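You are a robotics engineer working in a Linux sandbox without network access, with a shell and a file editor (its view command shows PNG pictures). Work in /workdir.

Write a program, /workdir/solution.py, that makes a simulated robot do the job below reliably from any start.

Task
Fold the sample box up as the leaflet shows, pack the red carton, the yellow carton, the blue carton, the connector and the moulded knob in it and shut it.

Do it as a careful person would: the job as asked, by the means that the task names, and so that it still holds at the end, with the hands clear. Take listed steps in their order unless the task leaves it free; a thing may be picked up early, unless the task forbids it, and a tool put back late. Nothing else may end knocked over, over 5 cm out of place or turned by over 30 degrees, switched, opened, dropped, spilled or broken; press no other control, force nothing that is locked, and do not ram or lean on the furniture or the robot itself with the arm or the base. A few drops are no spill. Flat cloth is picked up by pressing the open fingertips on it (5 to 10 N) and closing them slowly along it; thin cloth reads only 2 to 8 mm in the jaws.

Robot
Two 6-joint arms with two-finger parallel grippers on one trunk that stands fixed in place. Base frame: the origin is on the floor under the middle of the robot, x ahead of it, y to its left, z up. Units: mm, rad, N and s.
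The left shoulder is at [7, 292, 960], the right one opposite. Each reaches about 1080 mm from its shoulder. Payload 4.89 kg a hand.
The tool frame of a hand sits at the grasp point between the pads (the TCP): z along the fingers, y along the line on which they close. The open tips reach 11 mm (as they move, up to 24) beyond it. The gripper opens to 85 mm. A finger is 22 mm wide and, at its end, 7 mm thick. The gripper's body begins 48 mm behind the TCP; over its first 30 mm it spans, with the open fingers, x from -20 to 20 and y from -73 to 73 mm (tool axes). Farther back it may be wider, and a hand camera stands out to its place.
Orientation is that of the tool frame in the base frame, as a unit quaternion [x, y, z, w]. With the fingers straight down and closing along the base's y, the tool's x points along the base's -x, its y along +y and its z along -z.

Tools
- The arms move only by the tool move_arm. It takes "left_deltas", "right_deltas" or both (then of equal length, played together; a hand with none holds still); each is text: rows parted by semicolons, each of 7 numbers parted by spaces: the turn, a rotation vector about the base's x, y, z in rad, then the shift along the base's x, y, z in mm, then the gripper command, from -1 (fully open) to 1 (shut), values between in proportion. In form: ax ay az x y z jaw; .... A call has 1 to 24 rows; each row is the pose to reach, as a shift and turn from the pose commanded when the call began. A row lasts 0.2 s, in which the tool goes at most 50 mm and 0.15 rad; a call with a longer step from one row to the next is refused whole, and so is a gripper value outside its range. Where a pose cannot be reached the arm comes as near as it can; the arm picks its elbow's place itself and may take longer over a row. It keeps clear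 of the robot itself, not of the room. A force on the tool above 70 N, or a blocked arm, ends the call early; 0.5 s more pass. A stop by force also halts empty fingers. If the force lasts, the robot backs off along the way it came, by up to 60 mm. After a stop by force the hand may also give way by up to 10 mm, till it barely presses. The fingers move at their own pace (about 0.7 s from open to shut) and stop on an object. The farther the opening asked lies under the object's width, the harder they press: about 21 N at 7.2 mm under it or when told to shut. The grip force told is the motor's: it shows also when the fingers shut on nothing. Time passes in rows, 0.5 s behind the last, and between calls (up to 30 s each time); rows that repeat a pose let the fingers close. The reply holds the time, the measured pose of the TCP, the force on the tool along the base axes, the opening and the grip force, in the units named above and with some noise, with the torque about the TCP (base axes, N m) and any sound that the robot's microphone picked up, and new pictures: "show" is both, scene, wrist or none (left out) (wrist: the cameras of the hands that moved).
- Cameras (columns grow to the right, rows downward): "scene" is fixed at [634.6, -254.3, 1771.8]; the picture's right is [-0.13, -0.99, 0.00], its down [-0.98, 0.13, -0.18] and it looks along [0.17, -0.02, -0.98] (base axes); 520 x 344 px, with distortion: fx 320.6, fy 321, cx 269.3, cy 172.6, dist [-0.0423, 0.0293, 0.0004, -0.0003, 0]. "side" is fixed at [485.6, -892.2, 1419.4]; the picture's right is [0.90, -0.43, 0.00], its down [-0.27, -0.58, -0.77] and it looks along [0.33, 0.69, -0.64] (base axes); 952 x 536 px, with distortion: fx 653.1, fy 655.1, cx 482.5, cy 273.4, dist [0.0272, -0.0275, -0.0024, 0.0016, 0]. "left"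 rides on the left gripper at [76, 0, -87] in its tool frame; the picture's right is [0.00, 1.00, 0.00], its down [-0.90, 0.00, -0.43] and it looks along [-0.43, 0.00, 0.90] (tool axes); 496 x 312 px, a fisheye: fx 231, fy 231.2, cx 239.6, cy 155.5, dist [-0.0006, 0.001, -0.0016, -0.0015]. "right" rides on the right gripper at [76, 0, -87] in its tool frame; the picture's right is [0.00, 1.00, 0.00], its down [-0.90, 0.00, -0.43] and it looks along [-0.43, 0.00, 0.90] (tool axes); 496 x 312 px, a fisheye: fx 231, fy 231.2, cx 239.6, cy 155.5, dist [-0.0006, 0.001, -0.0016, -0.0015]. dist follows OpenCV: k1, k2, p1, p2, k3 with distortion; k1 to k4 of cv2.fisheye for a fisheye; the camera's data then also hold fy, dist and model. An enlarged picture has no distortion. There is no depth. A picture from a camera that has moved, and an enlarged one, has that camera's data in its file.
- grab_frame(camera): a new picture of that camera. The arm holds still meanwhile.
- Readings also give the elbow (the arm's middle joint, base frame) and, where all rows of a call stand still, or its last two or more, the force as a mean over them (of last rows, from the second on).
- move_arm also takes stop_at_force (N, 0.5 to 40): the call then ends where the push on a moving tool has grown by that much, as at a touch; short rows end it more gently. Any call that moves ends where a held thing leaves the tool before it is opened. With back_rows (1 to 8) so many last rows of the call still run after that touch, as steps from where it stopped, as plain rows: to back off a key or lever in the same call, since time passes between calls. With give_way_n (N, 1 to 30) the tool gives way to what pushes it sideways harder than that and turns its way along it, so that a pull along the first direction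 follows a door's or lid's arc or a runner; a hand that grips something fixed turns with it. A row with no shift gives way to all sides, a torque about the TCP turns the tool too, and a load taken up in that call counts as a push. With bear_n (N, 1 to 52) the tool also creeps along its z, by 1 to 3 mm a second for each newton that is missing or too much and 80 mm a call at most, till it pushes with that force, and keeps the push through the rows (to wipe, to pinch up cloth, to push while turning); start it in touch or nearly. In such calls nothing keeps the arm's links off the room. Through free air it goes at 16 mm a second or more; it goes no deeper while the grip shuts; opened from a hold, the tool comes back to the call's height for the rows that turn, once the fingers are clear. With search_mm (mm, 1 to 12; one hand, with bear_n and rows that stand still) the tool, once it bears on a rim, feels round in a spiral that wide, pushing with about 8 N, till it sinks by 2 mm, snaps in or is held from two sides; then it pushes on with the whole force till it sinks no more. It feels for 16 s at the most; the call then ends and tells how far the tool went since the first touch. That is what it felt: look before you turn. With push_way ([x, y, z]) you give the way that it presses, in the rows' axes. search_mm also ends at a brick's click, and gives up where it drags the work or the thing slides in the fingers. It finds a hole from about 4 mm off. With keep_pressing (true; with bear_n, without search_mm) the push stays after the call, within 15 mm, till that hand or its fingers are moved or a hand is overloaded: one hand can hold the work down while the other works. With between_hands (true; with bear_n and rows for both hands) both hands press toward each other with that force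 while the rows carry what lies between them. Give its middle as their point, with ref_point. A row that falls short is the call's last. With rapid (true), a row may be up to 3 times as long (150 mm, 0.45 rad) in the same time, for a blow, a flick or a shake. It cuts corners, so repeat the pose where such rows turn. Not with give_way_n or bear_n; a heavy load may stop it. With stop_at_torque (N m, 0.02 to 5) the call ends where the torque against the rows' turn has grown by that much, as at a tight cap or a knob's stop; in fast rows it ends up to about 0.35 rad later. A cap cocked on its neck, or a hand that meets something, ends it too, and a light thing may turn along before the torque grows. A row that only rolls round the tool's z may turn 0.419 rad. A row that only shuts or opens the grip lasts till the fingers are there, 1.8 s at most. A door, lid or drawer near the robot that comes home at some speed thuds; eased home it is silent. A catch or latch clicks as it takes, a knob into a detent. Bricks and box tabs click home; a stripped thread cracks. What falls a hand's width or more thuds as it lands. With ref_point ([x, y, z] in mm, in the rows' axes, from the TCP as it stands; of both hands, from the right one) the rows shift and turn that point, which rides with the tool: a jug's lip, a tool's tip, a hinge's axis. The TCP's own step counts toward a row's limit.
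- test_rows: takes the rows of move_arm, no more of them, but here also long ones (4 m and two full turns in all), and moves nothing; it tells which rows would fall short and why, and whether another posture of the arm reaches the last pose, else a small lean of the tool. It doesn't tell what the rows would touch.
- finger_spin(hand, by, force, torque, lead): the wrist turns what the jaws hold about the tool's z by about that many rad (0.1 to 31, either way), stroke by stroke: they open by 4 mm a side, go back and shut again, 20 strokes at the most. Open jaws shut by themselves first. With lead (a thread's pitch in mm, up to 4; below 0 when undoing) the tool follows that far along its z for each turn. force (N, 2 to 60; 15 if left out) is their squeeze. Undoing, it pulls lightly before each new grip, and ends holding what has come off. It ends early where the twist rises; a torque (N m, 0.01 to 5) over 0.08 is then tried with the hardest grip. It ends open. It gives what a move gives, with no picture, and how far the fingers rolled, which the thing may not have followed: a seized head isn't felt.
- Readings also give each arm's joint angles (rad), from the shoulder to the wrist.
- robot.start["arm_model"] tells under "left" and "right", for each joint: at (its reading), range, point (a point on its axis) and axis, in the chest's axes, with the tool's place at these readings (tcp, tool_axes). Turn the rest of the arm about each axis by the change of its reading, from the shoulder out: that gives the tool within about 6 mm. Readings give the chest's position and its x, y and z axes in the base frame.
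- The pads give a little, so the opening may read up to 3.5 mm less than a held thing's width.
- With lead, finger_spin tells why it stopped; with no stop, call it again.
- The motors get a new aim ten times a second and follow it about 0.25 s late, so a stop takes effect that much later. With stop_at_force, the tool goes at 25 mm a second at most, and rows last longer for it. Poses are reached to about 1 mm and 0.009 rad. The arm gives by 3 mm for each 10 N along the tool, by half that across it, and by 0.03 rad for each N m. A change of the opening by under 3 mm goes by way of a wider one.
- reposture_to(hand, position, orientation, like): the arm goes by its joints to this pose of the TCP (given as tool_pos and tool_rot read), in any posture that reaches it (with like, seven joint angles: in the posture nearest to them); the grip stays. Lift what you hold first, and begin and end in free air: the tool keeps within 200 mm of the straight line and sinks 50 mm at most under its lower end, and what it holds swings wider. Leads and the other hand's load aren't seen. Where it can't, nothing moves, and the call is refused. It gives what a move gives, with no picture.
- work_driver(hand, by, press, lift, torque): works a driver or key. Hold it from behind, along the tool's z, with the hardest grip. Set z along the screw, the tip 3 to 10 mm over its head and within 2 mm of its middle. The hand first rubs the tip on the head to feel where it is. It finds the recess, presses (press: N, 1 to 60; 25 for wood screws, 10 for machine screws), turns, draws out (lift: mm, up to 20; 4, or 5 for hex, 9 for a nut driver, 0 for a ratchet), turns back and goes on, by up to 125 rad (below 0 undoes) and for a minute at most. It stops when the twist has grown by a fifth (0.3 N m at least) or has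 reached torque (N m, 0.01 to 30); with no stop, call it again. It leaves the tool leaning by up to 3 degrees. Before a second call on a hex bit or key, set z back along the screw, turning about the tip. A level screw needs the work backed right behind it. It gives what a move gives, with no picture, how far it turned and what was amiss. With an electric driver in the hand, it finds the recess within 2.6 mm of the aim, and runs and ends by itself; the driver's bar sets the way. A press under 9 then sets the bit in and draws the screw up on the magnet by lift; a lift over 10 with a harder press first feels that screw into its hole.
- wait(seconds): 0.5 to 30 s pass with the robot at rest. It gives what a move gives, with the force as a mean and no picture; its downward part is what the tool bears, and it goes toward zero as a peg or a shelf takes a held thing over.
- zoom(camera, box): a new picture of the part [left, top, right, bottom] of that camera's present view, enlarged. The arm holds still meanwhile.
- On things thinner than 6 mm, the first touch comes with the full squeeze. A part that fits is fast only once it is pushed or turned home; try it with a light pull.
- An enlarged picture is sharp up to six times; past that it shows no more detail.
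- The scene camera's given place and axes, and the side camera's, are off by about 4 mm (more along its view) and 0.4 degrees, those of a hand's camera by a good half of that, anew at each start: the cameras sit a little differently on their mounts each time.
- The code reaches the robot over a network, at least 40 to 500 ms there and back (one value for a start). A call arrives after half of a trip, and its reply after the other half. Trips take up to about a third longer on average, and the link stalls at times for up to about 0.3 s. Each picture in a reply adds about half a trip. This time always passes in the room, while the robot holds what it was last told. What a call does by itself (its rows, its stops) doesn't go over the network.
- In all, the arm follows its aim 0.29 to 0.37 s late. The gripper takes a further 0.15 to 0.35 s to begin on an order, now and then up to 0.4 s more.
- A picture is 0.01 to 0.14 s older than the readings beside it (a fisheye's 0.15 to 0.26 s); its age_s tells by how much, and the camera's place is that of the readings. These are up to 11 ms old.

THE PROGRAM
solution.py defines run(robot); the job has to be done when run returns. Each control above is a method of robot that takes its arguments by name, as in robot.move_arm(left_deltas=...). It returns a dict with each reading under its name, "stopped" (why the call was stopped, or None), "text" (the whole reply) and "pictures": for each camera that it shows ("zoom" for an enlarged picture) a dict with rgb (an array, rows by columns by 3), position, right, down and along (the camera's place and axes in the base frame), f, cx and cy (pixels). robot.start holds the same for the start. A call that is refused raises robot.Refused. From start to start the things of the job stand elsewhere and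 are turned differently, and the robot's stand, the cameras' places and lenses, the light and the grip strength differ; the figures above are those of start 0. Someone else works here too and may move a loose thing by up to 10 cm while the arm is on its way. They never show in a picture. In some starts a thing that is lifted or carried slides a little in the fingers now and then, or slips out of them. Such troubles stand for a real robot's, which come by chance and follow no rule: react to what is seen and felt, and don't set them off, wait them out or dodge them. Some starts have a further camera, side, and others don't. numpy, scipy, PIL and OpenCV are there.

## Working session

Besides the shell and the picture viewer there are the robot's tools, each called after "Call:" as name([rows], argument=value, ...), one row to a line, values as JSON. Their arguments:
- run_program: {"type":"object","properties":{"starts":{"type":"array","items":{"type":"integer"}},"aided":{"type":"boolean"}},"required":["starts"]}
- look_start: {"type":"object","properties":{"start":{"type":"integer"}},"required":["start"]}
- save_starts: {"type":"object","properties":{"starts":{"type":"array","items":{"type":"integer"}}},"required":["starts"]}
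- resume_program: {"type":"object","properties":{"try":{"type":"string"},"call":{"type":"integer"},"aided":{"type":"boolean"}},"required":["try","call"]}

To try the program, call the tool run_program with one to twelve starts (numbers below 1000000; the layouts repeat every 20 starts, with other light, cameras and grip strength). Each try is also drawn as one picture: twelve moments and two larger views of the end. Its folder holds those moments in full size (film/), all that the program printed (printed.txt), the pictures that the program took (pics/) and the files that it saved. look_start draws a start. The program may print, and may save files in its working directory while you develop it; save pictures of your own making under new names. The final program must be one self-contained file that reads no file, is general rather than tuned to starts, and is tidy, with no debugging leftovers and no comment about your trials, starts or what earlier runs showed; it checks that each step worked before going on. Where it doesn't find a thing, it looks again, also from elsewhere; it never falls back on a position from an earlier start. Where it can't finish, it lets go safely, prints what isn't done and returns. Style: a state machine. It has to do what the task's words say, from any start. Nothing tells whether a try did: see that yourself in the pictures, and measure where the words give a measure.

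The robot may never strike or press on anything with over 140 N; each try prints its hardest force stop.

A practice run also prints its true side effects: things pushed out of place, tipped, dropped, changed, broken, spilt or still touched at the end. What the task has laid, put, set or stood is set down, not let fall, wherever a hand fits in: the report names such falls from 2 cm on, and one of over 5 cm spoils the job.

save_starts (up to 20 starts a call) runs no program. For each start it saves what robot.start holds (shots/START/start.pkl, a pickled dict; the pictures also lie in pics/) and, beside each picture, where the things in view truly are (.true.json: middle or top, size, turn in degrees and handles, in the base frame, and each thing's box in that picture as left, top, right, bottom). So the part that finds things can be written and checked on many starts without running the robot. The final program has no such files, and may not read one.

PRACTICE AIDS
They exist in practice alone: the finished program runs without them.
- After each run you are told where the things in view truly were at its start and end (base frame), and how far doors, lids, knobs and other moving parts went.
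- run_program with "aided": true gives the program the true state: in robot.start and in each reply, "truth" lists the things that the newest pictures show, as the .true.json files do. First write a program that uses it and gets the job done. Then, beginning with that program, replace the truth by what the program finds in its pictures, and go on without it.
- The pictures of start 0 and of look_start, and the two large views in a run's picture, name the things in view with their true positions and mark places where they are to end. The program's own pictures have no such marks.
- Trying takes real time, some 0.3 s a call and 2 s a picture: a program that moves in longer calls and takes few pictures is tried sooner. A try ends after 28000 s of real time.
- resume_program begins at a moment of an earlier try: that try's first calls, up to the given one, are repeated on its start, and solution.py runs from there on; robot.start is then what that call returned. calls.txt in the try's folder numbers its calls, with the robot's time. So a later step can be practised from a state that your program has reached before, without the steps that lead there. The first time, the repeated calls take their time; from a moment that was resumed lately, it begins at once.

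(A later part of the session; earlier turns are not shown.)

```bash
cd /workdir && cat src/vision.py
```

```text
# ---------------------------------------------------------------- seeing

class View:
    """A picture with its camera. Colours are relative to the table's; mount corrects the camera's given pose."""

    def __init__(self, camera, picture, mount, table_points):
        self.camera, self.picture = camera, picture
        self.remount(mount)
        rgb = picture['rgb'].astype(np.float32) + 1
        self.size = np.array(rgb.shape[1::-1])
        self.colour = rgb / self.table_colour(rgb, table_points)
        self.brightness = self.colour.max(2)
        red, green, blue = self.colour.transpose(2, 0, 1)
        self.brown = red - blue
        self.card = np.clip(np.minimum(self.brown, 4 * (red - green) + 0.1) / (self.brightness + 0.1) / 0.25, 0, 1)
        self.evidence = (2 * self.card - 1) * (self.brightness > 0.25)

    def remount(self, mount):
        given = np.array([self.picture[k] for k in ('right', 'down', 'along')], float)
        self.position = self.picture['position'] + mount[:3] @ given
        self.axes = Rotation.from_rotvec(np.radians(mount[3:])).as_matrix() @ given

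    def table_colour(self, rgb, table_points):
        pixels = self.pixels(table_points)
        pixels = pixels[self.shows(pixels)].astype(int)
        colours = rgb[pixels[:, 1], pixels[:, 0]] if len(pixels) > 30 else rgb[::4, ::4].reshape(-1, 3)
        colours = colours[colours[:, 1] > 0.7 * np.percentile(colours[:, 1], 90)]
        warmth = np.log(colours[:, 0] / colours[:, 2])
        return np.median(colours[warmth < np.percentile(warmth, 15) + 0.15], 0)

    def pixels(self, points):
        x, y, z = np.moveaxis((np.asarray(points, float) - self.position) @ self.axes.T, -1, 0)
        lens, k = self.picture, self.picture.get('dist', np.zeros(5))
        if lens.get('model') == 'fisheye':
            r = np.hypot(x, y) + 1e-9
            angle = np.minimum(np.arctan2(r, z), 1.5)
            scale = angle * np.polyval([*k[3::-1], 1], angle ** 2) / r
            a, b = x * scale, y * scale
        else:
            a, b = np.clip(x / np.maximum(z, 1), -2, 2), np.clip(y / np.maximum(z, 1), -2, 2)
            r2 = a * a + b * b
            scale = np.polyval([k[4], k[1], k[0], 1], r2)
            a, b = (a * scale + 2 * k[2] * a * b + k[3] * (r2 + 2 * a * a),
                    b * scale + 2 * k[3] * a * b + k[2] * (r2 + 2 * b * b))
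        return np.stack([lens['f'] * a + lens['cx'], lens.get('fy', lens['f']) * b + lens['cy']], -1)

    def shows(self, pixels, margin=2):
        return ((pixels >= margin) & (pixels <= self.size - 1 - margin)).all(-1)

    def onto_table(self, points, height):
        """Where the lines of sight through these points meet the table top."""
        rays = points - self.position
        return self.position + rays * ((height - self.position[2]) / rays[..., 2:])

    def silhouette(self, box):
        mask = np.zeros(self.size[::-1], np.uint8)
        for offset in (-CARD / 2, CARD / 2):
            for outline in box.outlines(offset).values():
                ends = np.roll(outline, -1, 0)
                points = (outline[:, None] + (ends - outline)[:, None] * np.arange(6)[:, None] / 6).reshape(-1, 3)
                cv2.fillPoly(mask, [np.round(self.pixels(points) * 16).astype(np.int32)], 1, shift=4)
        return mask.astype(np.float32)

    def response(self, name):
        """How much each pixel looks like the named thing, from 0 to 1."""
        red, green, blue = self.colour.transpose(2, 0, 1)
        if 'knob' in name:
            around = cv2.morphologyEx(self.brightness, cv2.MORPH_CLOSE, np.ones((65, 65), np.uint8))
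            grey = np.clip(2 - 8 * (self.brightness - self.colour.min(2)) / (self.brightness + 0.25), 0, 1)
            dark = np.clip((0.85 - self.brightness / around) / 0.4, 0, 1) * grey
            # The fingers are dark too, but belong to far larger patches.
            patches = ndimage.label((dark > 0.75) | (self.brightness < 0.2))[0]
            large = (np.bincount(patches.ravel()) > 4000)[patches] & (patches > 0)
            return dark * ~ndimage.binary_dilation(large, iterations=4)
        amount = {'red carton': np.minimum(red - green, red + blue - 2 * green),
                  'yellow carton': 1.5 * np.minimum(green - blue - 1.8 * (red - green), red - blue),
                  'blue carton': np.minimum(blue - green, red + blue - 2 * green),
                  'connector': green - np.maximum(red, blue)}[name]
        return np.clip(amount / (self.brightness + 0.15) / 0.25, 0, 1)


def sample(image, pixels):
    values = ndimage.map_coordinates(image, [pixels[..., 1].ravel(), pixels[..., 0].ravel()], order=1)
    return values.reshape(pixels.shape[:-1])


def grid(frame, us, vs, z=0.0):
    """Points of a frame; rows go with v, columns with u."""
    u, v = np.meshgrid(us, vs)
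    return frame.origin + np.stack([u, v, np.full(u.shape, z)], -1) @ frame.R.T


def search_box(view, box, span, trust=0.0):
    """The pose near the given one at which the box's silhouette best matches the card in the view;
    trust is what half a turn from the given pose costs."""
    cell, half = 5.0, 60
    steps = np.arange(-half - int(span / cell), half + int(span / cell) + 1) * cell
    seen = sample(view.card, view.pixels(grid(Frame(box.origin, 0), steps, steps))).astype(np.float32)
    best = (-1.0, box)
    for yaw in np.arange(0, 360, 4.0):
        mask = np.zeros((2 * half + 1,) * 2, np.uint8)
        for outline in Box(box.origin, yaw, box.folds).outlines().values():
            cells = (view.onto_table(outline, box.origin[2]) - box.origin)[:, :2] / cell + half
            cv2.fillPoly(mask, [np.round(cells).astype(np.int32)], 1)
        band = cv2.dilate(mask, np.ones((9, 9), np.uint8)) - mask
        template = (mask / mask.sum() - band / band.sum()).astype(np.float32)
        _, score, _, (column, row) = cv2.minMaxLoc(cv2.matchTemplate(seen, template, cv2.TM_CCORR))
        score -= trust * abs(wrap(yaw - box.yaw)) / 180
        if score > best[0]:
            best = (score, Box(box.origin + [steps[column + half], steps[row + half], 0], yaw, box.folds))
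    return best


def rim_points():
    """Points along the panels' outlines: their panel, their flat place and the outward direction there."""
    owners, places, outward = [], [], []
    for index, (_, _, _, outline) in enumerate(PANELS.values()):
        outline = np.array(outline, float)
        sense = np.sign(cv2.contourArea(outline.astype(np.float32), True))
        for a, b in zip(outline, np.roll(outline, -1, 0)):
            count = int(np.linalg.norm(b - a) / 6)
            for k in range(count):
                owners.append(index)
                places.append([*(a + (b - a) * (k + 1) / (count + 1)), 0])
                outward.append(unit([b[1] - a[1], a[0] - b[0], 0]) * sense)
    return np.array(owners), np.array(places), np.array(outward)


RIM_OWNERS, RIM_PLACES, RIM_OUTWARD = rim_points()


def placed_rim(box, chosen, places):
    turns, shifts = (np.array(x)[RIM_OWNERS[chosen]] for x in zip(*box.placements().values()))
    return np.einsum('nij,nj->ni', turns, places) + shifts


class EdgeMatch:
    """The points of the box's rim that a view should show against the background, and where it does show them."""

    def __init__(self, view, box, reach):
        self.view, every = view, np.arange(len(RIM_OWNERS))
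        at = lambda shift: view.pixels(placed_rim(box, every, RIM_PLACES + shift))
        middle = at(0)
        along = at(np.cross(UP, RIM_OUTWARD)) - middle
        normal = along[:, ::-1] * [1, -1] / np.linalg.norm(along, axis=1, keepdims=True)
        mask = view.silhouette(box)
        thickness = np.abs(((at(UP * CARD) - middle) * normal).sum(1))
        beyond = lambda sign: sum(sample(mask, middle + sign * normal * (thickness[:, None] / 2 + d)) for d in (2, 4))
        normal *= np.where(beyond(1) > beyond(-1), -1, 1)[:, None]
        free = (beyond(1) < 0.3) & (beyond(-1) > 1.7) & view.shows(middle, reach + 3)

        # The card's face ends at its nearer rim; its cut edge, where seen, is darker and counts in part.
        world = placed_rim(box, every, RIM_PLACES)
        near = np.sign(((placed_rim(box, every, RIM_PLACES + UP) - world) * (view.position - world)).sum(1))
        cut_seen = ((at(UP * near[:, None]) - middle) * normal).sum(1) < 0
        places = RIM_PLACES + UP * (near * CARD * np.where(cut_seen, 0.5 - CUT_SHARE, 0.5))[:, None]
        expected = view.pixels(placed_rim(box, every, places))

        offsets = np.arange(-reach - 3, reach + 3.01, 0.5)
        line = expected[:, None] + normal[:, None] * offsets[:, None]
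        drop = -ndimage.gaussian_filter1d(sample(view.brown, line), 1.6, axis=1, order=1, mode='nearest')
        card, light = sample(view.card, line), sample(view.brightness, line)
        plausible = (card[:, :-12] > 0.5) & (card[:, 12:] < 0.4) & (light[:, 12:] > 0.25)
        peak = np.argmax(drop[:, 6:-6] * plausible / (1 + (offsets[6:-6] / reach) ** 2), 1)
        before, top, after = (drop[every, peak + k] for k in (5, 6, 7))
        found = free & plausible[every, peak] & (top > 0.012) & (top >= before) & (top >= after)
        shift = offsets[peak + 6] + 0.25 * (before - after) / np.minimum(before - 2 * top + after, -1e-9)

        hidden = ((sample(view.brightness, expected + 3 * normal) < 0.25)
                  | (sample(view.brightness, expected - 3 * normal) < 0.4))
        self.expected = np.flatnonzero(free & ~hidden | found)
        self.chosen, self.places, self.normal = every[found], places[found], normal[found]
        self.seen = (expected + normal * shift[:, None])[found]
        self.spread = np.hypot(0.35, 0.25 * thickness * cut_seen)[found]

    def errors(self, box):
        """The distance of each edge found from the model's, in units of its uncertainty."""
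        pixels = self.view.pixels(placed_rim(box, self.chosen, self.places))
        return ((pixels - self.seen) * self.normal).sum(1) / self.spread


CUT_SHARE = 0.3


def fit_box(views, box, loose=None, mounts=None, height=0.01, reaches=(14, 7, 4, 3)):
    """Fits the box's pose and its loose creases (name: uncertainty) to the edges in the views, and with mounts also
    the cameras' poses. Returns the box and the share of its rim that is where it should be."""
    loose, cameras, start = loose or {}, sorted({v.camera for v in views}) if mounts else [], box
    spreads = np.array([50, 50, 30, height, *loose.values(),
                        *np.ravel([MOUNT_SPREAD[c] for c in cameras])])

    def apply(values):
        x, y, yaw, z, *rest = values * spreads
        for camera, mount in zip(cameras, np.reshape(rest[len(loose):], (-1, 6))):
            mounts[camera] = mount
            for view in views:
                if view.camera == camera:
                    view.remount(mount)
        return Box(start.origin + [x, y, z], start.yaw + yaw,
                   start.folds | {name: start.folds[name] + change for name, change in zip(loose, rest)})

    def errors(values, matches):
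        trial = apply(values)
        return np.concatenate([m.errors(trial) for m in matches])

    values = np.zeros(len(spreads))
    for reach in reaches:
        matches = [EdgeMatch(view, apply(values), reach) for view in views]
        for scale in (2.0 * reach, reach, 0.5 * reach):
            now = errors(values, matches)
            slopes = np.array([errors(values + step, matches) - now for step in np.eye(len(values)) * 1e-4]).T / 1e-4
            weights = 0.25 / (1 + (now / scale) ** 2) ** 2
            values = values - np.linalg.solve(slopes.T * weights @ slopes + np.eye(len(values)),
                                              slopes.T @ (weights * now) + values)
    agreeing = (np.abs(errors(values, matches)) < 3).sum()
    return apply(values), agreeing / max(40, sum(len(m.expected) for m in matches))


MOUNT_SPREAD = {'left': (2, 2, 3, 0.25, 0.25, 0.25), 'right': (2, 2, 3, 0.25, 0.25, 0.25),
                'scene': (4, 4, 6, 0.4, 0.4, 0.4)}


def edge_strength(view, frame, us, vs):
    """For each v, how much darker it gets across the line along u, going toward smaller v."""
    pixels = view.pixels(grid(frame, us, vs))
    light = ndimage.gaussian_filter1d(np.log(sample(view.colour[..., 1], pixels) + 0.1), 1, axis=0, order=1)
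    clear = ndimage.minimum_filter1d(view.shows(pixels), 9, axis=0) & (ndimage.maximum_filter1d(sample(view.card, pixels), 7, axis=0) < 0.5)
    return (np.clip(light, -0.04, 0.04) * clear).sum(1) / np.maximum(clear.sum(1), len(us) / 2) / 0.04


def find_edge(views, frame, turns, us, vs):
    """The table edge that runs most nearly along the frame's u, as a frame on it whose v points onto the table."""
    strength = np.array([sum(edge_strength(view, Frame(frame.origin, frame.yaw + t), us, vs) for view in views)
                         for t in turns]) / len(views)
    row, column = np.unravel_index(np.argmax(strength), strength.shape)
    weights = np.clip(strength - 0.8 * strength.max(), 0, None)
    weights *= (lambda labels: labels == labels[row, column])(ndimage.label(weights > 0)[0])
    turned = Frame(frame.origin, frame.yaw + weights.sum(1) @ turns / weights.sum())
    return strength.max(), Frame(turned.point(0, weights.sum(0) @ vs / weights.sum()), turned.yaw)


def find_side(view, edge, sign):
    """How far the table reaches along its front edge, to the right (sign 1) or left (sign -1)."""
    distances = np.arange(-650, -140, 3.0)
    strength = edge_strength(view, Frame(edge.point(0, 200), edge.yaw + 90 * sign), np.arange(-180, 181, 6.0),
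                             distances)
    strong = np.flatnonzero(strength > max(0.45, 0.6 * strength.max()))
    return -sign * distances[strong[-1] if len(strong) else 0]


def outline_score(view, response, thing, offsets):
    """How well the thing's outline, shifted by each offset, lies on the edge of the response."""
    hull = cv2.convexHull(view.pixels(thing.corners()).astype(np.float32))[:, 0]
    sides = np.roll(hull, -1, 0) - hull
    lengths = np.linalg.norm(sides, axis=1)
    run = (np.arange(40) + 0.5) / 40 * lengths.sum()
    side = np.searchsorted(np.cumsum(lengths), run)
    points = hull[side] + sides[side] * (1 - (np.cumsum(lengths)[side] - run) / lengths[side])[:, None]
    normals = sides[side][:, ::-1] * [1, -1] / lengths[side, None]
    middle = thing.point(0, 0, thing.size[2] / 2)
    points = points + (view.pixels(middle + offsets) - view.pixels(middle))[:, None]
    gap = max(1.0, lengths.sum() / 130)
    return np.clip(sample(response, points - gap * normals) - sample(response, points + gap * normals), 0, 1).mean(1)


def fit_thing(view, guess, span):
    """The best pose of a thing near the guess, lying on any of its faces, and how well it fits."""
    response, (a, b, c) = view.response(guess.name), SIZES[guess.name]
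    best = (-1.0, guess)
    for size, trust in [((a, b, c), 1.0)] + ([] if b < c + 2 or guess.round else [((a, c, b), 0.9), ((b, c, a), 0.9)]):
        thing, step, turns = Thing(guess.name, guess.origin, guess.yaw, size), span / 6, np.arange(-90, 90, 15.0)
        for count in (6, 3, 3):
            offsets = grid(Frame((0, 0, 0), 0), *[np.arange(-count, count + 1) * step] * 2).reshape(-1, 3)
            turns = turns[:1] * 0 if guess.round else turns
            scores = np.array([outline_score(view, response, thing.at(Frame(thing.origin, thing.yaw + t)), offsets)
                               for t in turns])
            row, column = np.unravel_index(np.argmax(scores), scores.shape)
            thing = thing.at(Frame(thing.origin + offsets[column], thing.yaw + turns[row]))
            step, turns = step / 2.5, np.arange(-3, 4) * (turns[-1] - turns[0]) / max(len(turns) - 1, 1) / 3
        best = max(best, (scores.max() * trust, thing), key=lambda x: x[0])
    return best


def search_thing(view, name, places):
    """The best match for the named thing among a grid of places on the table."""
    pixels = view.pixels(places + UP * 10)
    seen = sample(view.response(name), pixels)
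    if 'carton' in name:
        # A label covers all but the rim of a carton's top.
        seen = ndimage.grey_closing(seen, 7)
    blobs = ndimage.gaussian_filter(seen, 3.5) - ndimage.gaussian_filter(seen, 7)
    peaks = np.argwhere((blobs == ndimage.maximum_filter(blobs, 11)) & (blobs > 0.01))
    peaks = sorted(peaks, key=lambda p: -blobs[p[0], p[1]])[:4]
    return max([fit_thing(view, Thing(name, places[row, column], 0), 15) for row, column in peaks],
               key=lambda x: x[0], default=(0.0, None))


def cover(views, box):
    """The pixels of card within the box's silhouettes, less those of anything else that is not dark."""
    return sum(float((view.silhouette(box) * view.evidence).sum()) for view in views)


def nudged(box, step):
    """The box, shifted by about this much in each direction and turned either way."""
    turned = [box.yaw + sign * step / 2.5 for sign in (1, -1)]
    return ([box.at(Frame(box.origin + step * level(box.yaw + way), box.yaw)) for way in range(0, 360, 45)]
            + [box.at(Frame(box.point(0, 40) - 40 * level(yaw + 90), yaw)) for yaw in turned])


def slide_box(views, box):
    """Slides the box to where its silhouettes cover the most card."""
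    for step in (24, 12, 6):
        for _ in range(8):
            best = max([box] + nudged(box, step), key=lambda trial: cover(views, trial))
            if best is box:
                break
            box = best
    return box


def has_moved(views, box):
    return any(all(cover([view], trial) > cover([view], box) for view in views) for trial in nudged(box, 12))


def fold_seen(views, box, name):
    """The angle of a crease at which the box's silhouettes cover the most card."""
    return max([box.folds[name], *np.arange(0, 121, 10.0)],
               key=lambda angle: cover(views, box.folded({name: angle})) - 1.5 * abs(angle - box.folds[name]))


def lid_seen(views, box):
    """The box as it covers the most card, if its lid may stand anywhere and it may have been pushed along."""
    trials = [box.at(Frame(box.point(0, shift), box.yaw)).folded({'back': back, 'lid': lid, 'tuck': 55})
              for shift in range(-48, 13, 12) for back in range(15, 91, 15) for lid in range(0, 91, 15)]
    return slide_box(views, max(trials, key=lambda trial: cover(views, trial)))


def read_box(views, box, unsure):
    """The box as the views show it, given its likely pose and the creases whose angles are in doubt,
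    and the share of its rim that is where it should be."""
    def refined(box, unsure):
        box = fit_box(views, box, reaches=(14, 7))[0]
        for name in unsure * (2 if 'lid' in unsure else 1):
            box = box.folded({name: fold_seen(views, box, name)})
        loose = {name: 8 if name in unsure else 2 for name, angle in box.folds.items()
                 if angle > 2 and not (box.locked and name in LOCKED)}
        return fit_box(views, box, loose, reaches=(7, 4, 3))

    found = refined(box, unsure)
    if found[1] < 0.45:
        found = max(found, refined(slide_box(views, box), unsure), key=lambda fit: fit[1])
    if 'lid' in unsure or found[1] < 0.58 and box.folds['back'] > 10:
        found = max(found, refined(lid_seen(views, box), ['back', 'lid', 'tuck']), key=lambda fit: cover(views, fit[0]))
    return found
```

```bash
cd /workdir && sed -n 1,380p src/job.py
```

```text
# ---------------------------------------------------------------- the job

USUAL_HEIGHT = 750.0
# How far the middle of the floor lies from the table's front edge while these parts are folded.
FOR_SIDES, FOR_FRONT, FOR_LID, FOR_BACK = 10.0, 92.0, 160.0, 82.0
EARS = [('ear', s, end) for s in (1, -1) for end in (-1, 1)]
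# For the front ears and the back ones: how far they are bent, for how many seconds, and what they spring back to.
# A back ear that stands out would jam the back wall.
EAR_BENDS = {-1: (155, 2, 80), 1: (170, 4, 88)}
# Where each thing goes in the box: u, v and the turn of its length.
SLOTS = {'red carton': (49, 20, 0), 'yellow carton': (0, 20, 0), 'blue carton': (-49, 20, 0),
         'connector': (28, -23, 0), 'moulded knob': (-40, -22, 90)}
INSIDE = [(-77, -49), (77, -49), (77, 56), (-77, 56)]


class Job:
    """Each state looks, checks how far its step has got, does the next piece of it and names the next state."""

    def __init__(self, robot):
        self.arms, self.scene = Arms(robot), robot.start['pictures']['scene']
        self.mounts = {camera: np.zeros(6) for camera in MOUNT_SPREAD}
        ahead = self.scene['along'] * (USUAL_HEIGHT - self.scene['position'][2]) / self.scene['along'][2]
        self.box = Box(self.scene['position'] + ahead, 0)
        self.edge = Frame(self.box.origin - 200 * level(heading(self.box.origin)), heading(self.box.origin) - 90)
        self.ends = (-300, 300)
        (self.near, self.far), self.first_poses = HANDS, dict(self.arms.aim)
        self.things, self.unsure, self.station, self.tries = {}, [], 0.0, Counter()
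        self.last_look, self.doubted, self.pinches = None, None, 0

    # ------------------------------------------------------------ getting about

    @property
    def table(self):
        return self.box.origin[2]

    @property
    def outward(self):
        return self.edge.yaw - 90

    @property
    def headroom(self):
        return max(self.table + 110, self.box.corners()[:, 2].max() + 45)

    def side(self, hand):
        """The side of the box, along its u, on which this hand works."""
        return int(np.sign((self.arms.base[hand] - self.arms.base[OTHER[hand]]) @ self.box.way(1, 0)))

    def hand_at(self, s):
        return next(hand for hand in HANDS if self.side(hand) == s)

    def lift(self, *hands):
        self.arms.move({h: [self.above(h, self.arms.aim[h])] for h in hands})
        self.arms.settle(*hands)

    def go(self, goals, look=False):
        """Brings each hand over the work and down to its pose. With look, returns what their cameras see there."""
        self.arms.move({h: [self.above(h, self.arms.aim[h]), self.above(h, pose)] + [pose] * 3
                        for h, pose in goals.items()}, show='wrist' if look else None)
        self.arms.settle(*goals)
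        return [self.view(h, self.arms.reading['pictures'][h]) for h in goals] if look else None

    def reaching(self, hand, pose):
        """The pose, leaning toward the shoulder if the arm needs it."""
        return self.arms.within_reach(hand, lambda lean: [pose.but(lean=pose.lean + lean)],
                                      self.arms.homeward(hand, pose.tip))[0]

    def above(self, hand, pose):
        return self.reaching(hand, pose.raised(self.headroom))

    def aside(self, hand):
        """A pose that leaves the work free: the one in which the hand began, drawn in toward its shoulder."""
        pose = self.first_poses[hand]
        spare = max(0, apart(pose.tip, self.arms.base[hand]) - 440)
        return pose.shifted(spare * self.arms.homeward(hand, pose.tip)).but(width=self.arms.aim[hand].width)

    def lookout(self, hand, target, spin=0):
        way = self.outward + (-70 if hand == 'left' else 70)
        tip = [*(target + 115 * level(way))[:2], max(self.table + 160, self.headroom)]
        return self.reaching(hand, Pose(tip, way + spin))

    def let_go(self):
        """Sets down what a hand holds, opens it and draws both hands back."""
        arms = self.arms
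        for hand in HANDS:
            arms.settle(hand)
            pose = arms.aim[hand]
            if pose.asked < pose.width - 2:
                if arms.width(hand) > 2 and arms.bearing(hand) < 5:
                    arms.move({hand: [pose.but(tip=[*pose.tip[:2], self.table + 2])]}, step=4, stop_at_force=6)
                arms.move({hand: [arms.aim[hand].but(width=pose.width + (12 if pose.width > 12 else 44))] * 4})
            if pose.tip[2] < self.table + 60:
                distance = 45 + 0.6 * np.linalg.norm(pose.lean)
                arms.move({hand: [arms.aim[hand].shifted(-distance * pose.R[:, 2])]}, step=20)
        self.lift(*HANDS)

    # ------------------------------------------------------------ looking

    def view(self, camera, picture=None):
        picture = picture or self.arms.call('grab_frame', camera=camera)['pictures'][camera]
        top = grid(self.edge, np.arange(self.ends[0] + 20, self.ends[1] - 20, 15.0), np.arange(15, 430, 15.0))
        return View(camera, picture, self.mounts[camera], top.reshape(-1, 3))

    def overview(self):
        self.go({h: self.aside(h) for h in HANDS})
        return self.view('scene')

    def look(self):
        """Finds the box and the angles of its creases with both hand cameras."""
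        if self.last_look == self.arms.calls:
            return self.box
        for attempt in range(2):
            corners = self.box.corners()
            target = (corners.min(0) + corners.max(0)) / 2
            views = self.go({h: self.lookout(h, target) for h in HANDS}, look=True)
            box, share = read_box(views, self.box, self.unsure)
            if share > 0.36:
                self.place_box(box)
                self.unsure, self.last_look = [], self.arms.calls
                return box
            self.place_box(search_box(self.overview(), self.box, 200, trust=0.12)[1])
        raise Setback('the box is not to be seen')

    def place_box(self, box):
        """Notes where the box is, and with it the things that lie in it."""
        for name in filter(self.is_inside, SIZES):
            thing = self.things[name]
            self.things[name] = thing.at(Frame(box.point(*self.box.local(thing.origin)),
                                               thing.yaw + box.yaw - self.box.yaw))
        self.box = box

    def approach(self, goals):
        """Goes to poses just off the box and makes sure that it is still there."""
        views, doubted, self.doubted = self.go(goals, look=True), self.doubted, None
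        if has_moved(views, self.box) and not (doubted and apart(doubted.origin, self.box.origin) < 3):
            self.doubted = self.box
            raise Setback('the box seems to have moved')

    def expect(self, folds):
        """Notes the angles that a step should leave, to be checked at the next look."""
        self.box, self.unsure = self.box.folded(folds), list(dict.fromkeys(self.unsure + list(folds)))

    def find_things(self, views, names):
        places = grid(self.edge, np.arange(self.ends[0] + 10, self.ends[1] - 10, 4.0), np.arange(8, 480, 4.0))
        for name in names:
            score, thing = max((search_thing(view, name, places) for view in views), key=lambda found: found[0])
            self.things.pop(name, None)
            if score > 0.12:
                self.things[name] = thing

    def look_at(self, hand, name):
        """Finds a thing with a hand's camera, near where it was or else anywhere on the table."""
        for attempt in range(2):
            if name in self.things:
                place, steps = self.things[name].origin, np.arange(-140, 141, 4.0)
                if self.spot(self.view_over(hand, place), name, grid(Frame(place, 0), steps, steps)):
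                    return self.things[name]
            self.find_things([self.overview()], [name])
        raise Setback(f'the {name} is not to be seen')

    def view_over(self, hand, place):
        way = self.arms.homeward(hand, place)
        over = Pose(place + 30 * way, heading(way), width=60).raised(self.headroom + 20)
        return self.go({hand: self.reaching(hand, over)}, look=True)[0]

    def spot(self, view, name, places):
        """Whether the view shows the thing among the places. If so it is noted, on the table or on the box's floor."""
        score, thing = search_thing(view, name, places)
        if score < 0.22:
            self.things.pop(name)
            return False
        on_card = clearance(self.box.outlines()['floor'], [thing.origin]) < 0
        origin = [*thing.origin[:2], self.table + CARD * on_card]
        self.things[name] = fit_thing(view, thing.at(Frame(origin, thing.yaw)), 5)[1]
        return True

    # ------------------------------------------------------------ states: getting ready

    def find(self):
        """Finds the blank, the table's edges and the things in the scene camera's picture."""
        view = self.overview()
        score, box = search_box(view, self.box, 400)
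        if score < 0.6:
            raise Setback('the blank is not to be seen')
        self.box = fit_box([view], box, height=40, reaches=(5, 3, 3))[0]
        self.near, self.far = sorted(HANDS, key=lambda h: apart(self.arms.base[h], self.box.origin))
        self.edge = Frame(self.box.origin, heading(self.box.origin) - 90)
        self.edge = find_edge([view], self.edge, np.arange(-50, 51, 1.5), np.arange(-300, 301, 8.0),
                              np.arange(-330, -40, 3.0))[1]

        self.go({self.near: self.reaching(self.near, Pose(self.box.point(0, 0, 40), self.outward))})
        self.arms.press([self.near], 8, depth=80)
        height = self.arms.pose(self.near).tip[2] - CARD
        self.lift(self.near)
        self.box, self.edge = (Box(view.onto_table(self.box.origin, height), self.box.yaw),
                               Frame(view.onto_table(self.edge.origin, height), self.edge.yaw))
        self.ends = (find_side(view, self.edge, -1), find_side(view, self.edge, 1))
        return 'calibrate'

    def calibrate(self):
        """Uses the flat blank to find how the cameras sit on their mounts, then finds the edge and the things."""
        middle = self.box.point(0, 40)
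        views = [view for spin in (-75, 0, 75)
                 for view in self.go({h: self.lookout(h, middle, spin * self.side(h)) for h in HANDS}, look=True)]
        scene, mounts = self.overview(), dict(self.mounts)
        box, share = fit_box(views + [scene], fit_box(views, self.box)[0], mounts=mounts, reaches=(8, 5, 3, 3))
        if share < 0.6:
            return 'find'
        self.box, self.mounts = box, mounts
        strength, self.edge = find_edge(views, self.edge, np.arange(-3, 3.1, 0.25), np.arange(-260, 261, 5.0),
                                        np.arange(-25, 25, 1.0))
        if strength < 0.2:
            return 'find'
        self.find_things([scene] + views[2:4], SIZES)
        self.last_look = self.arms.calls
        return 'make_room'

    def plan_drag(self, along):
        """The best way for the blank to this place along the edge: its cost, its frames and the things in its way."""
        goal, outline = Frame(self.edge.point(along, FOR_SIDES), self.edge.yaw), Box((0, 0, 0), 0).corners()
        later = [Frame(goal.point(0, v), goal.yaw) for v in (40, FOR_FRONT - FOR_SIDES + 5)]
        stretch = apart(self.arms.base[self.far], later[-1].origin)
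        # The wrists, leaning out over the sides, need room toward the trunk and within the table's right end.
        cramped = max(0, 310 - min(goal.point(313 * s, -47)[0] for s in (1, -1))) + max(0, along + 353 - self.ends[1])
        plans = []
        for lead in (1.0, 0.4, 2.5):
            frames = route(self.box, goal, wrap(goal.yaw - self.box.yaw), lead)
            gaps = {name: clearance(outline, np.concatenate([f.local(thing.footprint()) for f in frames + later]))
                    for name, thing in self.things.items()}
            depth = [self.edge.local(f.origin + outline @ f.R.T)[:, 1].max() for f in frames]
            cost = (sum(np.interp(gap, [6, 7, 25], [120, 25, 0]) for gap in gaps.values())
                    + 0.02 * max(0, stretch - 865) ** 2 + 0.1 * apart(goal.origin, self.box.origin)
                    + 5 * max(0, max(depth) - max(420, depth[0])) + 15 * cramped)
            plans.append((cost, frames, frames + later, [name for name, gap in gaps.items() if gap < 7]))
        return min(plans, key=lambda plan: plan[0])

    def make_room(self):
        """Chooses the place at the table's edge, moves things out of the blank's way and drags it there."""
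        self.look()
        alongs = np.arange(self.ends[0] + 150, self.ends[1] - 150, 10.0)
        _, frames, swept, blocking = min(map(self.plan_drag, alongs), key=lambda plan: plan[0])
        if blocking:
            self.put_aside(blocking[0], np.concatenate([self.box.at(frame).corners() for frame in swept]))
            return 'make_room'
        self.station = self.edge.local(frames[-1].origin)[0]
        self.drag(frames)
        return 'sides'

    def drag(self, frames):
        """Slides the flat blank through the frames with a fingertip pressed on each back ear, or as near it as it gets."""
        arms, start, paths = self.arms, self.box, {}
        # The fingertips go further than the blank is to go, as they slip on the card.
        first = start.point(0, 84)
        ahead = [Frame(first + 1.1 * (f.point(0, 84) - first), start.yaw + 1.2 * wrap(f.yaw - start.yaw)) for f in frames]
        for hand in HANDS:
            s = self.side(hand)
            for v in (0, -40, -70):
                path = lambda lean: [Pose(f.point(106 * s, v, CARD + 8), heading(f.way(s, 0)), lean) for f in ahead]
                paths[hand] = arms.within_reach(hand, path, arms.homeward(hand, start.origin), 36)
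                if arms.stretch(hand, paths[hand]) <= REACH:
                    break
        self.approach({h: path[0].shifted(UP * 45) for h, path in paths.items()})
        arms.move({h: path[:1] for h, path in paths.items()})
        arms.press(HANDS, 20)
        self.box = start.at(frames[-1])
        arms.move({h: path[1:] for h, path in paths.items()}, step=10, bear_n=20, push_way=[0, 0, -1])
        self.lift(*HANDS)

    def carry(self, goal, height=0):
        """Takes the box by a raised wall to the goal, sliding it or this high over the table."""
        arms, hand, box = self.arms, self.near, self.box
        if self.pinches > 4:
            return self.press_wall()
        if box.locked:
            grip = Pose(box.point(0, -60.7, 14 if height else 25), box.yaw, width=9, asked=0)
            over = grip.but(width=26)
        else:
            hand = max((self.near, self.far), key=lambda h: box.folds['side', self.side(h)] > 60)
            grip = Pose(box.point(86.5 * self.side(hand), 0, 10), box.yaw - 90, width=3, asked=0)
            over = Pose(box.point(92 * self.side(hand), 0, 10), box.yaw - 90, width=32)
        spin = wrap(goal.yaw - box.yaw)
        ways = [(flip, route(box, goal, turned)) for flip in (0, 180)
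                for turned in ([spin] if abs(spin) < 150 else [spin, spin - 360 * np.sign(spin)])]
        poses = lambda flip, frames: [grip.but(facing=grip.facing + flip).carried(box, frame) for frame in frames]
        flip, frames = min(ways, key=lambda way: np.abs(np.unwrap([arms.roll(hand, p) for p in poses(*way)],
                                                                  period=360)).max())
        path, over = poses(flip, frames), over.but(facing=over.facing + flip)
        self.approach({hand: over.raised(self.table + 62), OTHER[hand]: self.aside(OTHER[hand])})
        self.pinches += box.locked
        arms.move({hand: [over] + path[:1] * 4})
        if abs(arms.width(hand) - grip.width) > 0.3 * grip.width + 1:
            raise Setback('the wall is not in the jaws')
        self.place_box(box.at(goal))
        # Lifted, the box is held tilted so that its lid stays clear of the table.
        arms.move({hand: [p.but(lean=frame.way(0, -4 if height else 0)).shifted(UP * height)
                          for p, frame in zip(path, frames)]}, carrying=True)
        arms.move({hand: [path[-1].shifted(UP * height / 7), path[-1]] + [path[-1].but(width=over.width)] * 4}, step=10)
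        self.lift(hand)

    def press_wall(self):
        """Presses the top of the locked front wall down, as each grip on that wall eases it up a little."""
        box, hand = self.box, self.near
        thumb = self.reaching(hand, Pose(box.point(0, -61, 52), heading(box.way(0, 1))))
        self.approach({hand: thumb.shifted(UP * 40), self.far: self.aside(self.far)})
        self.arms.move({hand: [thumb] * 2})
        self.arms.settle(hand)
        # The arm gives outward under load; aiming inward keeps the box from tipping.
        self.arms.move({hand: [thumb.shifted(box.way(0, 7, -28))]}, step=2, stop_at_force=30)
        self.pinches = 0
        self.arms.move({hand: [thumb]})
        self.lift(hand)

    def in_place(self, distance, slack, turned=0):
        """Whether the box lies at this distance from the edge; if it does not, it is brought there."""
        goal = Frame(self.edge.point(self.station, distance), self.edge.yaw + turned)
        across, along, _ = np.abs(goal.local(self.box.origin))
        spin = wrap(goal.yaw - self.box.yaw)
        if across < 35 and along + 2 * abs(spin) < slack:
            return True
        if max(self.box.folds['side', s] for s in (1, -1)) > 60:
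            self.carry(goal)
        else:
            self.drag(route(self.box, goal, spin))
        return False

    # ------------------------------------------------------------ states: folding

    def holder(self, hand, v):
        """A shut hand that leans to its own side and holds the box down."""
        s = self.side(hand)
        return self.reaching(hand, Pose(self.box.point(25 * s, v, 9), self.outward, self.box.way(25 * s, 0)))

    def hold_down(self, hand, pose):
        self.arms.move({hand: [pose] * 2})
        self.arms.press([hand], 38, keep=True)

    def plan_sweep(self, hand, panel, alongs, **path):
        """A way round with a flap that keeps the wrist off its shoulder and the fingers off the table's edge."""
        rim = grid(self.edge, np.arange(*self.ends, 4.0), [0, 8, 16]).reshape(-1, 3)
        for along in alongs:
            for degrees in range(0, 21, 2):
                hover, arc, off = sweep_path(self.box, panel, along, aside=self.edge.way(0, degrees), **path)
                if min(apart(pose.wrist, self.arms.base[hand]) for pose in arc) > CLOSEST:
                    break
            if min(pose.gap(rim) for pose in arc) > 8:
                break
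        return hover, arc, off

    def sweep(self, hand, hold, panel, leaves, seconds, **path):
        """One hand holds the box down; the other lifts an overhanging flap, bends it over and keeps it there."""
        hover, arc, off = self.plan_sweep(hand, panel, **path)
        self.approach({OTHER[hand]: hold.shifted(UP * 45), hand: hover})
        self.hold_down(OTHER[hand], hold)
        self.expect({panel: leaves})
        self.arms.move({hand: arc})
        self.arms.call('wait', seconds=seconds)
        self.arms.move({hand: off + [off[-1].raised(self.table + 70)]})
        self.lift(*HANDS)

    def sides(self):
        box = self.look()
        flat = [h for h in (self.near, self.far) if box.folds['side', self.side(h)] < 62]
        if not flat:
            return 'ears'
        if self.in_place(FOR_SIDES, 11):
            hand = flat[0]
            self.sweep(hand, self.holder(OTHER[hand], 32), ('side', self.side(hand)), leaves=77, seconds=5,
                       alongs=(-47, -51, -55), top=147, facing=self.outward)
        return 'sides'

    def ears(self):
        box, arms = self.look(), self.arms
        straight = [ear for ear in EARS if box.folds[ear] < 55]
        if not straight:
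            return 'front_wall'
        s = straight[0][1]
        hand = self.hand_at(s)
        ears, hold = [ear for ear in straight if ear[1] == s], self.holder(OTHER[hand], 26)
        paths = [arms.within_reach(hand, lambda lean: ear_path(box, s, end, EAR_BENDS[end][0], lean),
                                   arms.homeward(hand, box.origin)) for _, _, end in ears]
```

```bash
cd /workdir && sed -n 381,740p src/job.py
```

```text
        over = lambda pose: pose.raised(self.table + 70)
        self.approach({OTHER[hand]: hold.shifted(UP * 45), hand: over(paths[0][0])})
        self.hold_down(OTHER[hand], hold)
        for ear, path in zip(ears, paths):
            _, seconds, leaves = EAR_BENDS[ear[2]]
            self.expect({ear: leaves})
            arms.move({hand: [over(path[0])] + path[:-3]})
            arms.call('wait', seconds=seconds)
            arms.move({hand: path[-3:] + [over(path[-1])]})
        self.lift(*HANDS)
        return 'ears'

    def front_wall(self):
        """Raises the front wall, rolls the inner wall over the ears and presses its tabs into their slots."""
        box, arms = self.look(), self.arms
        if box.locked:
            return 'turn_round'
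        if not self.in_place(FOR_FRONT, 15):
            return 'front_wall'

        # The holder keeps a side wall upright, so that its ear stops the front wall.
        def side_pinch(hand, u, z, width, asked=None):
            s = self.side(hand)
            return Pose(box.point(u * s, 12, z), self.outward, box.way(2.5 * s, 0), width, asked)

        holder = self.far if arms.stretch(self.far, [side_pinch(self.far, 92, 7, 3)]) < REACH + 8 else self.near
        hand, s = OTHER[holder], -self.side(holder)
        hover, rise, roll = front_path(box, s)
        regrip = regrip_path(box, s) if box.folds['inner'] > 20 else None
        self.approach({holder: side_pinch(holder, 92, 60, 32), hand: regrip[0].shifted(UP * 40) if regrip else hover})
        arms.move({holder: [side_pinch(holder, 92, 7, 32)] + [side_pinch(holder, 86.5, 6, 3, 0)] * 4})
        arms.press([holder], 30, keep=True)
        clicks = arms.clicks
        if regrip:
            arms.move({hand: regrip}, step=12)
        else:
            self.expect({'front': 40})
            arms.move({hand: rise})
            arms.move({hand: roll}, step=8)
        self.expect({'front': 60, 'top': 35, 'inner': 75})
        arms.move({hand: [front_pinch(box, s, 90, 8)] * 3})
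        for stage in (((100, 6), (112, 3), (125, 1)), ((135, 0), (145, 0), (155, 0)), ((165, 0), (180, 0))):
            arms.move({hand: [front_pinch(box, s, *x) for x in stage]}, step=4, stop_at_force=25)
        shut = front_pinch(box, s, 180).but(asked=0)
        arms.move({hand: [shut] * 4})
        # Where the tabs drag on the floor, a lower grip has more leverage.
        for lower in (3, 6):
            if arms.width(hand) > 9.9:
                loose = shut.but(width=arms.width(hand) + 4)
                arms.move({hand: [loose] * 2 + [loose.shifted(-UP * lower)] + [shut.shifted(-UP * lower)] * 4})

        # The holder changes over and presses on the wall's top like a thumb.
        eased = arms.aim[holder].shifted(UP * 11)
        arms.move({holder: [eased] * 3 + [eased.but(width=25)] * 3})
        self.lift(holder)
        self.go({holder: Pose(box.point(-48 * s, -59, 56), self.outward, box.way(-30 * s, 0))})
        for force in (46, 52, 52):
            arms.move({hand: [arms.aim[hand].but(width=9, asked=8)] * 2})
            for _ in range(2):
                arms.press([holder], force, keep=True)
            if arms.clicks > clicks:
                self.box, self.unsure = box.folded(LOCKED), []
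                break
            arms.move({holder: [arms.aim[holder].shifted(UP * 20)] * 2})
            arms.move({hand: [arms.aim[hand].but(width=15)] * 2 + [arms.aim[hand].but(width=9, asked=0)] * 4})
        arms.move({hand: [arms.aim[hand].but(width=40)] * 3})
        self.lift(hand)
        self.lift(holder)
        if not self.box.locked:
            raise Setback('the tabs have not clicked home')
        return 'front_wall'

    def turn_round(self):
        """Turns the tray so that the lid overhangs the table's edge."""
        box = self.look()
        goal = Frame(self.edge.point(self.station, FOR_LID), self.edge.yaw + 180)
        if abs(wrap(goal.yaw - box.yaw)) < 30:
            return 'lid_flaps'
        self.carry(goal, 28)
        return 'turn_round'

    def lid_flaps(self):
        box = self.look()
        flat = [h for h in (self.far, self.near) if box.folds['wing', self.side(h)] < 70]
        if not flat and box.folds['tuck'] > 25:
            return 'back_wall'
        if self.in_place(FOR_LID, 11, turned=180):
            hand = flat[0] if flat else self.near
            s, hold = self.side(hand), self.holder(OTHER[hand], self.edge.local(box.origin)[1] - 20)
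            if flat:
                self.sweep(hand, hold, ('wing', s), leaves=91, seconds=4, alongs=(193, 197, 201, 205), top=170,
                           facing=self.outward)
            else:
                self.sweep(hand, hold, 'tuck', leaves=46, seconds=2, alongs=[25 * s], top=115,
                           facing=heading(box.way(s, 0)))
        return 'lid_flaps'

    def back_wall(self):
        box, arms = self.look(), self.arms
        if box.folds['back'] > 31:
            return 'pack'
        # The wrist leans far out over its side; turning the box keeps it away from the table's right end.
        excess = self.station + (320 if self.far == 'right' else -320) - (self.ends[1] - 150)
        if self.in_place(FOR_BACK, 12, turned=180 - np.clip(excess / 5, 0, 30)):
            hand, s = self.far, self.side(self.far)
            hold = Pose(box.point(-20 * s, -5, 10), heading(box.way(-0.5 * s, -1)), box.way(-20 * s, -10))
            path = back_path(box, s, max(92, self.edge.local(box.point(62 * s, 95))[1] + 95 + 20))
            outside = path[0].shifted(box.way(55 * s, 15, -4))
            self.approach({self.near: hold.shifted(UP * 45), hand: outside.raised(self.table + 60)})
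            self.hold_down(self.near, hold)
            self.expect({'back': 44, 'lid': box.folds['lid']})
            arms.move({hand: [outside, path[0].shifted(-UP * 4)]})
            arms.move({hand: path}, step=25)
            arms.call('wait', seconds=3)
            arms.move({hand: [path[-1].shifted(box.way(40 * s, 40)), path[-1].shifted(box.way(90 * s, 50, 40))]})
            self.lift(*HANDS)
        return 'back_wall'

    # ------------------------------------------------------------ states: packing

    def obstacles(self, but):
        return np.concatenate([placed_rim(self.box, slice(None), RIM_PLACES)]
                              + [thing.rim() for name, thing in self.things.items() if name != but])

    def grasp(self, hand, thing):
        """The grip from above with the most room and the least lean: its cost and its pose, with the jaws open."""
        arms, obstacles, grips = self.arms, self.obstacles(thing.name), []
        for yaw in thing.yaw + np.arange(0, 360, 30 if thing.round else 90):
            across = not thing.round and abs(wrap(yaw - thing.yaw, 180)) > 45
            home, along = arms.homeward(hand, thing.origin), level(yaw)
            way = unit(along * np.sign(home @ along + 1e-6) + 0.4 * home)
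            for spare in (20, 10):
                width = thing.size[0 if across else 1] + spare
                # A leaning finger's lower corner needs room over the table.
                at = lambda lean: [Pose(thing.point(0, 0, 4 + 0.2 * np.linalg.norm(lean)) + 0.1 * lean, yaw, lean, width)]
                pose, = arms.within_reach(hand, at, way, 40)
                gap = min(pose.shifted(UP * z).gap(obstacles) for z in range(0, 150, 12))
                grips.append((np.linalg.norm(pose.lean) + 25 * across + (20 - spare) / 2 + 12 * max(0, 5 - gap)
                              + 0.03 * abs(arms.roll(hand, pose)) + 3 * max(0, abs(arms.roll(hand, pose)) - 130)
                              + 10 * max(0, arms.stretch(hand, [pose]) - REACH), pose))
        return min(grips, key=lambda grip: grip[0])

    def pick(self, hand, name):
        """Grips a thing and lifts it. Returns the pose in which the hand gripped it."""
        arms, thing = self.arms, self.look_at(hand, name)
        over = self.grasp(hand, thing)[1].shifted(UP * 60)
        view, = self.go({hand: over}, look=True)
        score, thing = fit_thing(view, thing, 8)
        pose = self.grasp(hand, thing)[1]
        if score < 0.22:
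            raise Setback(f'the {name} has moved')
        self.things[name] = thing
        width = thing.size[0 if abs(wrap(pose.facing - thing.yaw, 180)) > 45 else 1]
        grip = pose.but(width=width, asked=0)
        arms.move({hand: [pose.shifted(UP * 60)] + [pose.shifted(UP * (thing.size[2] + 4))] * 2}, step=25)
        arms.settle(hand)
        if arms.move({hand: [pose]}, step=5, stop_at_force=8):
            raise Setback(f'a finger has met something at the {name}')
        arms.move({hand: [grip] * 5})
        if abs(arms.width(hand) - width + 1.5) > 5:
            raise Setback(f'the {name} is not in the jaws')
        return grip

    def put(self, hand, name, grip, stations, goal):
        """Carries the gripped thing through the stations, each a place and a height, and sets it down at the goal."""
        arms, thing = self.arms, self.things[name]
        ends = [grip.carried(thing, Frame(goal.origin, goal.yaw + flip)) for flip in (0, 180)]
        end = min(ends, key=lambda p: abs(arms.roll(hand, p)) + max(0, arms.stretch(hand, [p]) - REACH))
        path = [self.reaching(hand, grip.but(tip=[*place[:2], grip.tip[2] + z])) for place, z in stations]
        arms.move({hand: path + [end.shifted(UP * (stations[-1][1] - goal.origin[2] + thing.origin[2]))] * 2},
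                  carrying=True)
        self.things[name] = thing.at(goal)
        arms.move({hand: [end.shifted(UP * 24)] * 2}, step=20, carrying=True)
        arms.settle(hand)
        arms.move({hand: [end.shifted(-UP * 4)]}, step=4, carrying=True, stop_at_force=4)
        arms.move({hand: [arms.aim[hand].but(width=grip.width + 8)] * 4})
        self.lift(hand)

    def put_aside(self, name, keep_clear):
        """Moves a thing to a free place that the nearer hand reaches well."""
        thing = self.things[name]
        hand = min(HANDS, key=lambda h: self.grasp(h, thing)[0] + 3 * (h == self.far))
        self.go({OTHER[hand]: self.aside(OTHER[hand])})
        grip = self.pick(hand, name)
        thing, others = self.things[name], [t for n, t in self.things.items() if n != name]
        places = grid(self.edge, np.arange(self.ends[0] + 45, self.ends[1] - 45, 10.0), np.arange(45, 380, 10.0))

        def cost(place):
            room = min([clearance(keep_clear, [place]) + 10] + [apart(place, t.origin) - 15 for t in others])
            return (apart(place, thing.origin) + 20 * max(0, 60 - room)
                    + sum(5 * max(0, apart(place, self.arms.base[h]) - 895) for h in (hand, self.near)))

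        goal = Frame(min(places.reshape(-1, 3), key=cost), thing.yaw)
        self.put(hand, name, grip, [(thing.origin, 28)], goal)

    def is_inside(self, name):
        return name in self.things and clearance(INSIDE, [self.box.local(self.things[name].origin)]) < -5

    def is_packed(self, name):
        """Whether the thing lies in its place in the box, or at least in the box when it will not go there."""
        if not self.is_inside(name):
            return False
        thing = self.things[name]
        return self.tries[name] > 2 or self.margin(thing) > 0 and apart(thing.origin, self.slot(name).origin) < 12

    def margin(self, thing):
        """How well a thing in the box keeps out of the way of the lid's flaps."""
        return min(-clearance(INSIDE, [corner]) for corner in self.box.local(thing.footprint()))

    def slot(self, name, shift=0.0):
        u, v, yaw = SLOTS[name]
        return Frame(self.box.point(u * self.side(self.far) + shift, v, CARD), self.box.yaw + yaw)

    def free_slot(self, name):
        """The thing's place in the box, shifted as far as its neighbours there need."""
        neighbours = [thing.rim() for other, thing in self.things.items() if other != name and self.is_inside(other)]

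        def cost(shift):
            thing = self.things[name].at(self.slot(name, shift))
            room = min([self.margin(thing) + 2] + [clearance(thing.footprint(), rim) for rim in neighbours])
            return abs(shift) + 5 * max(0, 6 - room)

        return self.slot(name, min(range(-8, 9), key=cost))

    def check_contents(self):
        """Looks into the box for the things that should be there."""
        inside = list(filter(self.is_inside, SIZES))
        if inside:
            view = self.view_over(self.near, self.box.origin)
            for name in inside:
                self.spot(view, name, grid(self.box, np.arange(-88, 89, 4.0), np.arange(-64, 65, 4.0), CARD))

    def pack(self):
        box, hand = self.look(), self.near
        self.go({self.far: self.aside(self.far)})
        self.check_contents()
        loose = [name for name in SIZES if not self.is_packed(name)]
        if not loose:
            return 'shut'
        name = loose[0]
        if name not in self.things:
            self.look_at(hand, name)
            return 'pack'
        if self.grasp(hand, self.things[name])[0] > 24 and apart(self.things[name].origin, self.arms.base[hand]) > 900:
            self.put_aside(name, box.corners())
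            return 'pack'
        self.tries[name] += self.is_inside(name) + (name not in self.tries)
        grip = self.pick(hand, name)
        thing, slot = self.things[name], self.free_slot(name)
        goal = Frame(slot.origin, slot.yaw + (thing.yaw - grip.facing) * thing.round)
        # The thing travels low and round the raised lid.
        here = box.local(thing.origin)
        wide = np.sign(here[0]) * max(abs(here[0]), 195)
        stations = [(thing.origin, 28)] + [(box.point(wide, v), 28) for v in (here[1], 0) if here[1] > 30]
        gate = box.point(np.clip(here[0], -140, 140), np.clip(here[1], -115, 0))
        self.put(hand, name, grip, [(thing.origin, 30)] if self.is_inside(name) else stations + [(gate, 40), (gate, 52)],
                 goal)
        return 'pack'

    # ------------------------------------------------------------ states: shutting

    def shutting_place(self):
        """Where both arms have room to work across the box, and their wrists stay within the table's right end."""
        left = 1 if self.near == 'left' else -1
        along, distance, _ = self.edge.local([757, 171 * left, 0])
        place = self.edge.point(min(along, self.ends[1] - 335), max(distance, 95))
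        return Frame(place, heading(self.arms.homeward(self.near, place)) - 90 + 20 * left)

    def shut(self):
        """One hand brings the lid over and bends its tuck in; the other keeps the box from sliding."""
        box, arms, hand, helper = self.look(), self.arms, self.near, self.far
        if box.shut:
            return 'press_front'
        s = self.side(hand)
        if box.lid_slope > 140:
            self.approach({hand: straddle(box, s, (-10, 85), (-58, 86)), helper: self.aside(helper)})
            self.press_lid(hand, box)
            return 'shut'
        goal = self.shutting_place()
        if apart(goal.origin, box.origin) > 30 or abs(wrap(goal.yaw - box.yaw)) > 8:
            self.carry(goal)
            return 'shut'
        push = [lid_push(box, s, way) for way in np.linspace(box.lid_slope, max(box.lid_slope, 120), 8)]
        behind = push[0].shifted(box.way(0, 18, -6))
        self.approach({helper: wall_pinch(box, -s, 60, 30), hand: behind.raised(self.headroom)})
        self.pinches += 1
        arms.move({helper: [wall_pinch(box, -s, 31, 30)] + [wall_pinch(box, -s, 31, 9, 0)] * 4})
        if not 4 < arms.width(helper) < 14:
            raise Setback('the front wall is not in the jaws')
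        self.expect({'back': 50, 'lid': 35, 'tuck': 50})
        arms.move({hand: [behind] + push + [lid_cradle(box, s, 42, 38, 36, 20, 4), lid_cradle(box, s, 43, 50, 36, 16, 4)]},
                  step=25)

        # The helper changes to behind the back wall, out of the way of the wings.
        backstop = lambda u, v, z: Pose(box.point(-u * s, v, z), heading(box.way(0, 1)), box.way(0, 32), 70)
        arms.move({helper: [wall_pinch(box, -s, 31, 20)] * 3 + [wall_pinch(box, -s, 45, 20).shifted(box.way(-12 * s, 0)),
                                                                wall_pinch(box, -s, 80, 20).shifted(box.way(-90 * s, -10))]})
        arms.settle(helper)
        arms.move({hand: [lid_cradle(box, s, lid, 50, *x) for lid, *x in ((48, 38, 17, 4), (53, 40, 18, 3), (58, 42, 19, 2),
                                                                         (63, 44, 20, 1), (68, 45, 20, 0))],
                   helper: [backstop(200, 0, 90), backstop(200, 110, 60)]})
        arms.move({helper: [backstop(20, 100, 31)] + [backstop(20, 78, 31)] * 2})

        # Bending the tuck pushes the box back against the helper.
        arms.settle(*HANDS)
        held = box.at(Frame(box.point(0, box.local(arms.aim[helper].tip)[1] - 75), box.yaw))
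        for stage in ((68, 70, 42, 21), (68, 95, 37, 21), (68, 110, 34, 21), (68, 122, 32, 21),
                      (74, 119, 32, 21), (79, 115, 34, 18), (83, 110, 40, 11)):
            arms.move({hand: [lid_cradle(held, s, *stage)] * 2}, step=5)
        self.press_lid(hand, held)
        arms.move({helper: [backstop(20, 100, 35), backstop(200, 110, 130)]})
        arms.call('wait', seconds=4)
        return 'shut'

    def press_lid(self, hand, box):
        """Presses the lid home, its tuck being in, and takes the hand away."""
        arms, s = self.arms, self.side(hand)
        self.expect({'back': 88, 'lid': 92, 'tuck': 86})
        arms.move({hand: [straddle(box, s, (-10, 51), (-58, 52)), straddle(box, s, (-15, 41), (-66, 49))]},
                  step=4, stop_at_force=12)
        arms.call('wait', seconds=3)
        off = arms.aim[hand].shifted(UP * 25)
        arms.move({hand: [off, off.shifted(box.way(160 * s, 0, 100))]})

    def press_front(self):
        self.look()
        self.press_wall()
        self.expect({'back': 88, 'lid': 92})
        return 'done' if self.look().shut else 'shut'


STEPS = {'find': 'finding the blank', 'calibrate': 'measuring the blank', 'make_room': 'bringing the blank to the edge',
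         'sides': 'raising the sides', 'ears': 'turning the ears in', 'front_wall': 'locking the front wall',
         'turn_round': 'turning the tray round', 'lid_flaps': 'raising the flaps of the lid',
         'back_wall': 'raising the back wall', 'pack': 'packing the things', 'shut': 'shutting the lid',
         'press_front': 'pressing the front wall down'}
VISITS = {'pack': 20, 'lid_flaps': 11, 'sides': 10}


def run(robot):
    job, state, visits = Job(robot), 'find', Counter()
    while state != 'done':
        visits[state] += 1
        if visits[state] > VISITS.get(state, 7):
            names = list(STEPS)
            print('Not done:', ', '.join(STEPS[name] for name in names[names.index(state):]) + '.')
            break
        try:
            state = getattr(job, state)()
        except (Setback, robot.Refused) as trouble:
            print(f'Trouble in {STEPS[state]}: {trouble}')
            try:
                job.let_go()
            except (Setback, robot.Refused) as more:
                print(f'Trouble in letting go: {more}')
    else:
        print('The box is folded, packed and shut.')
```

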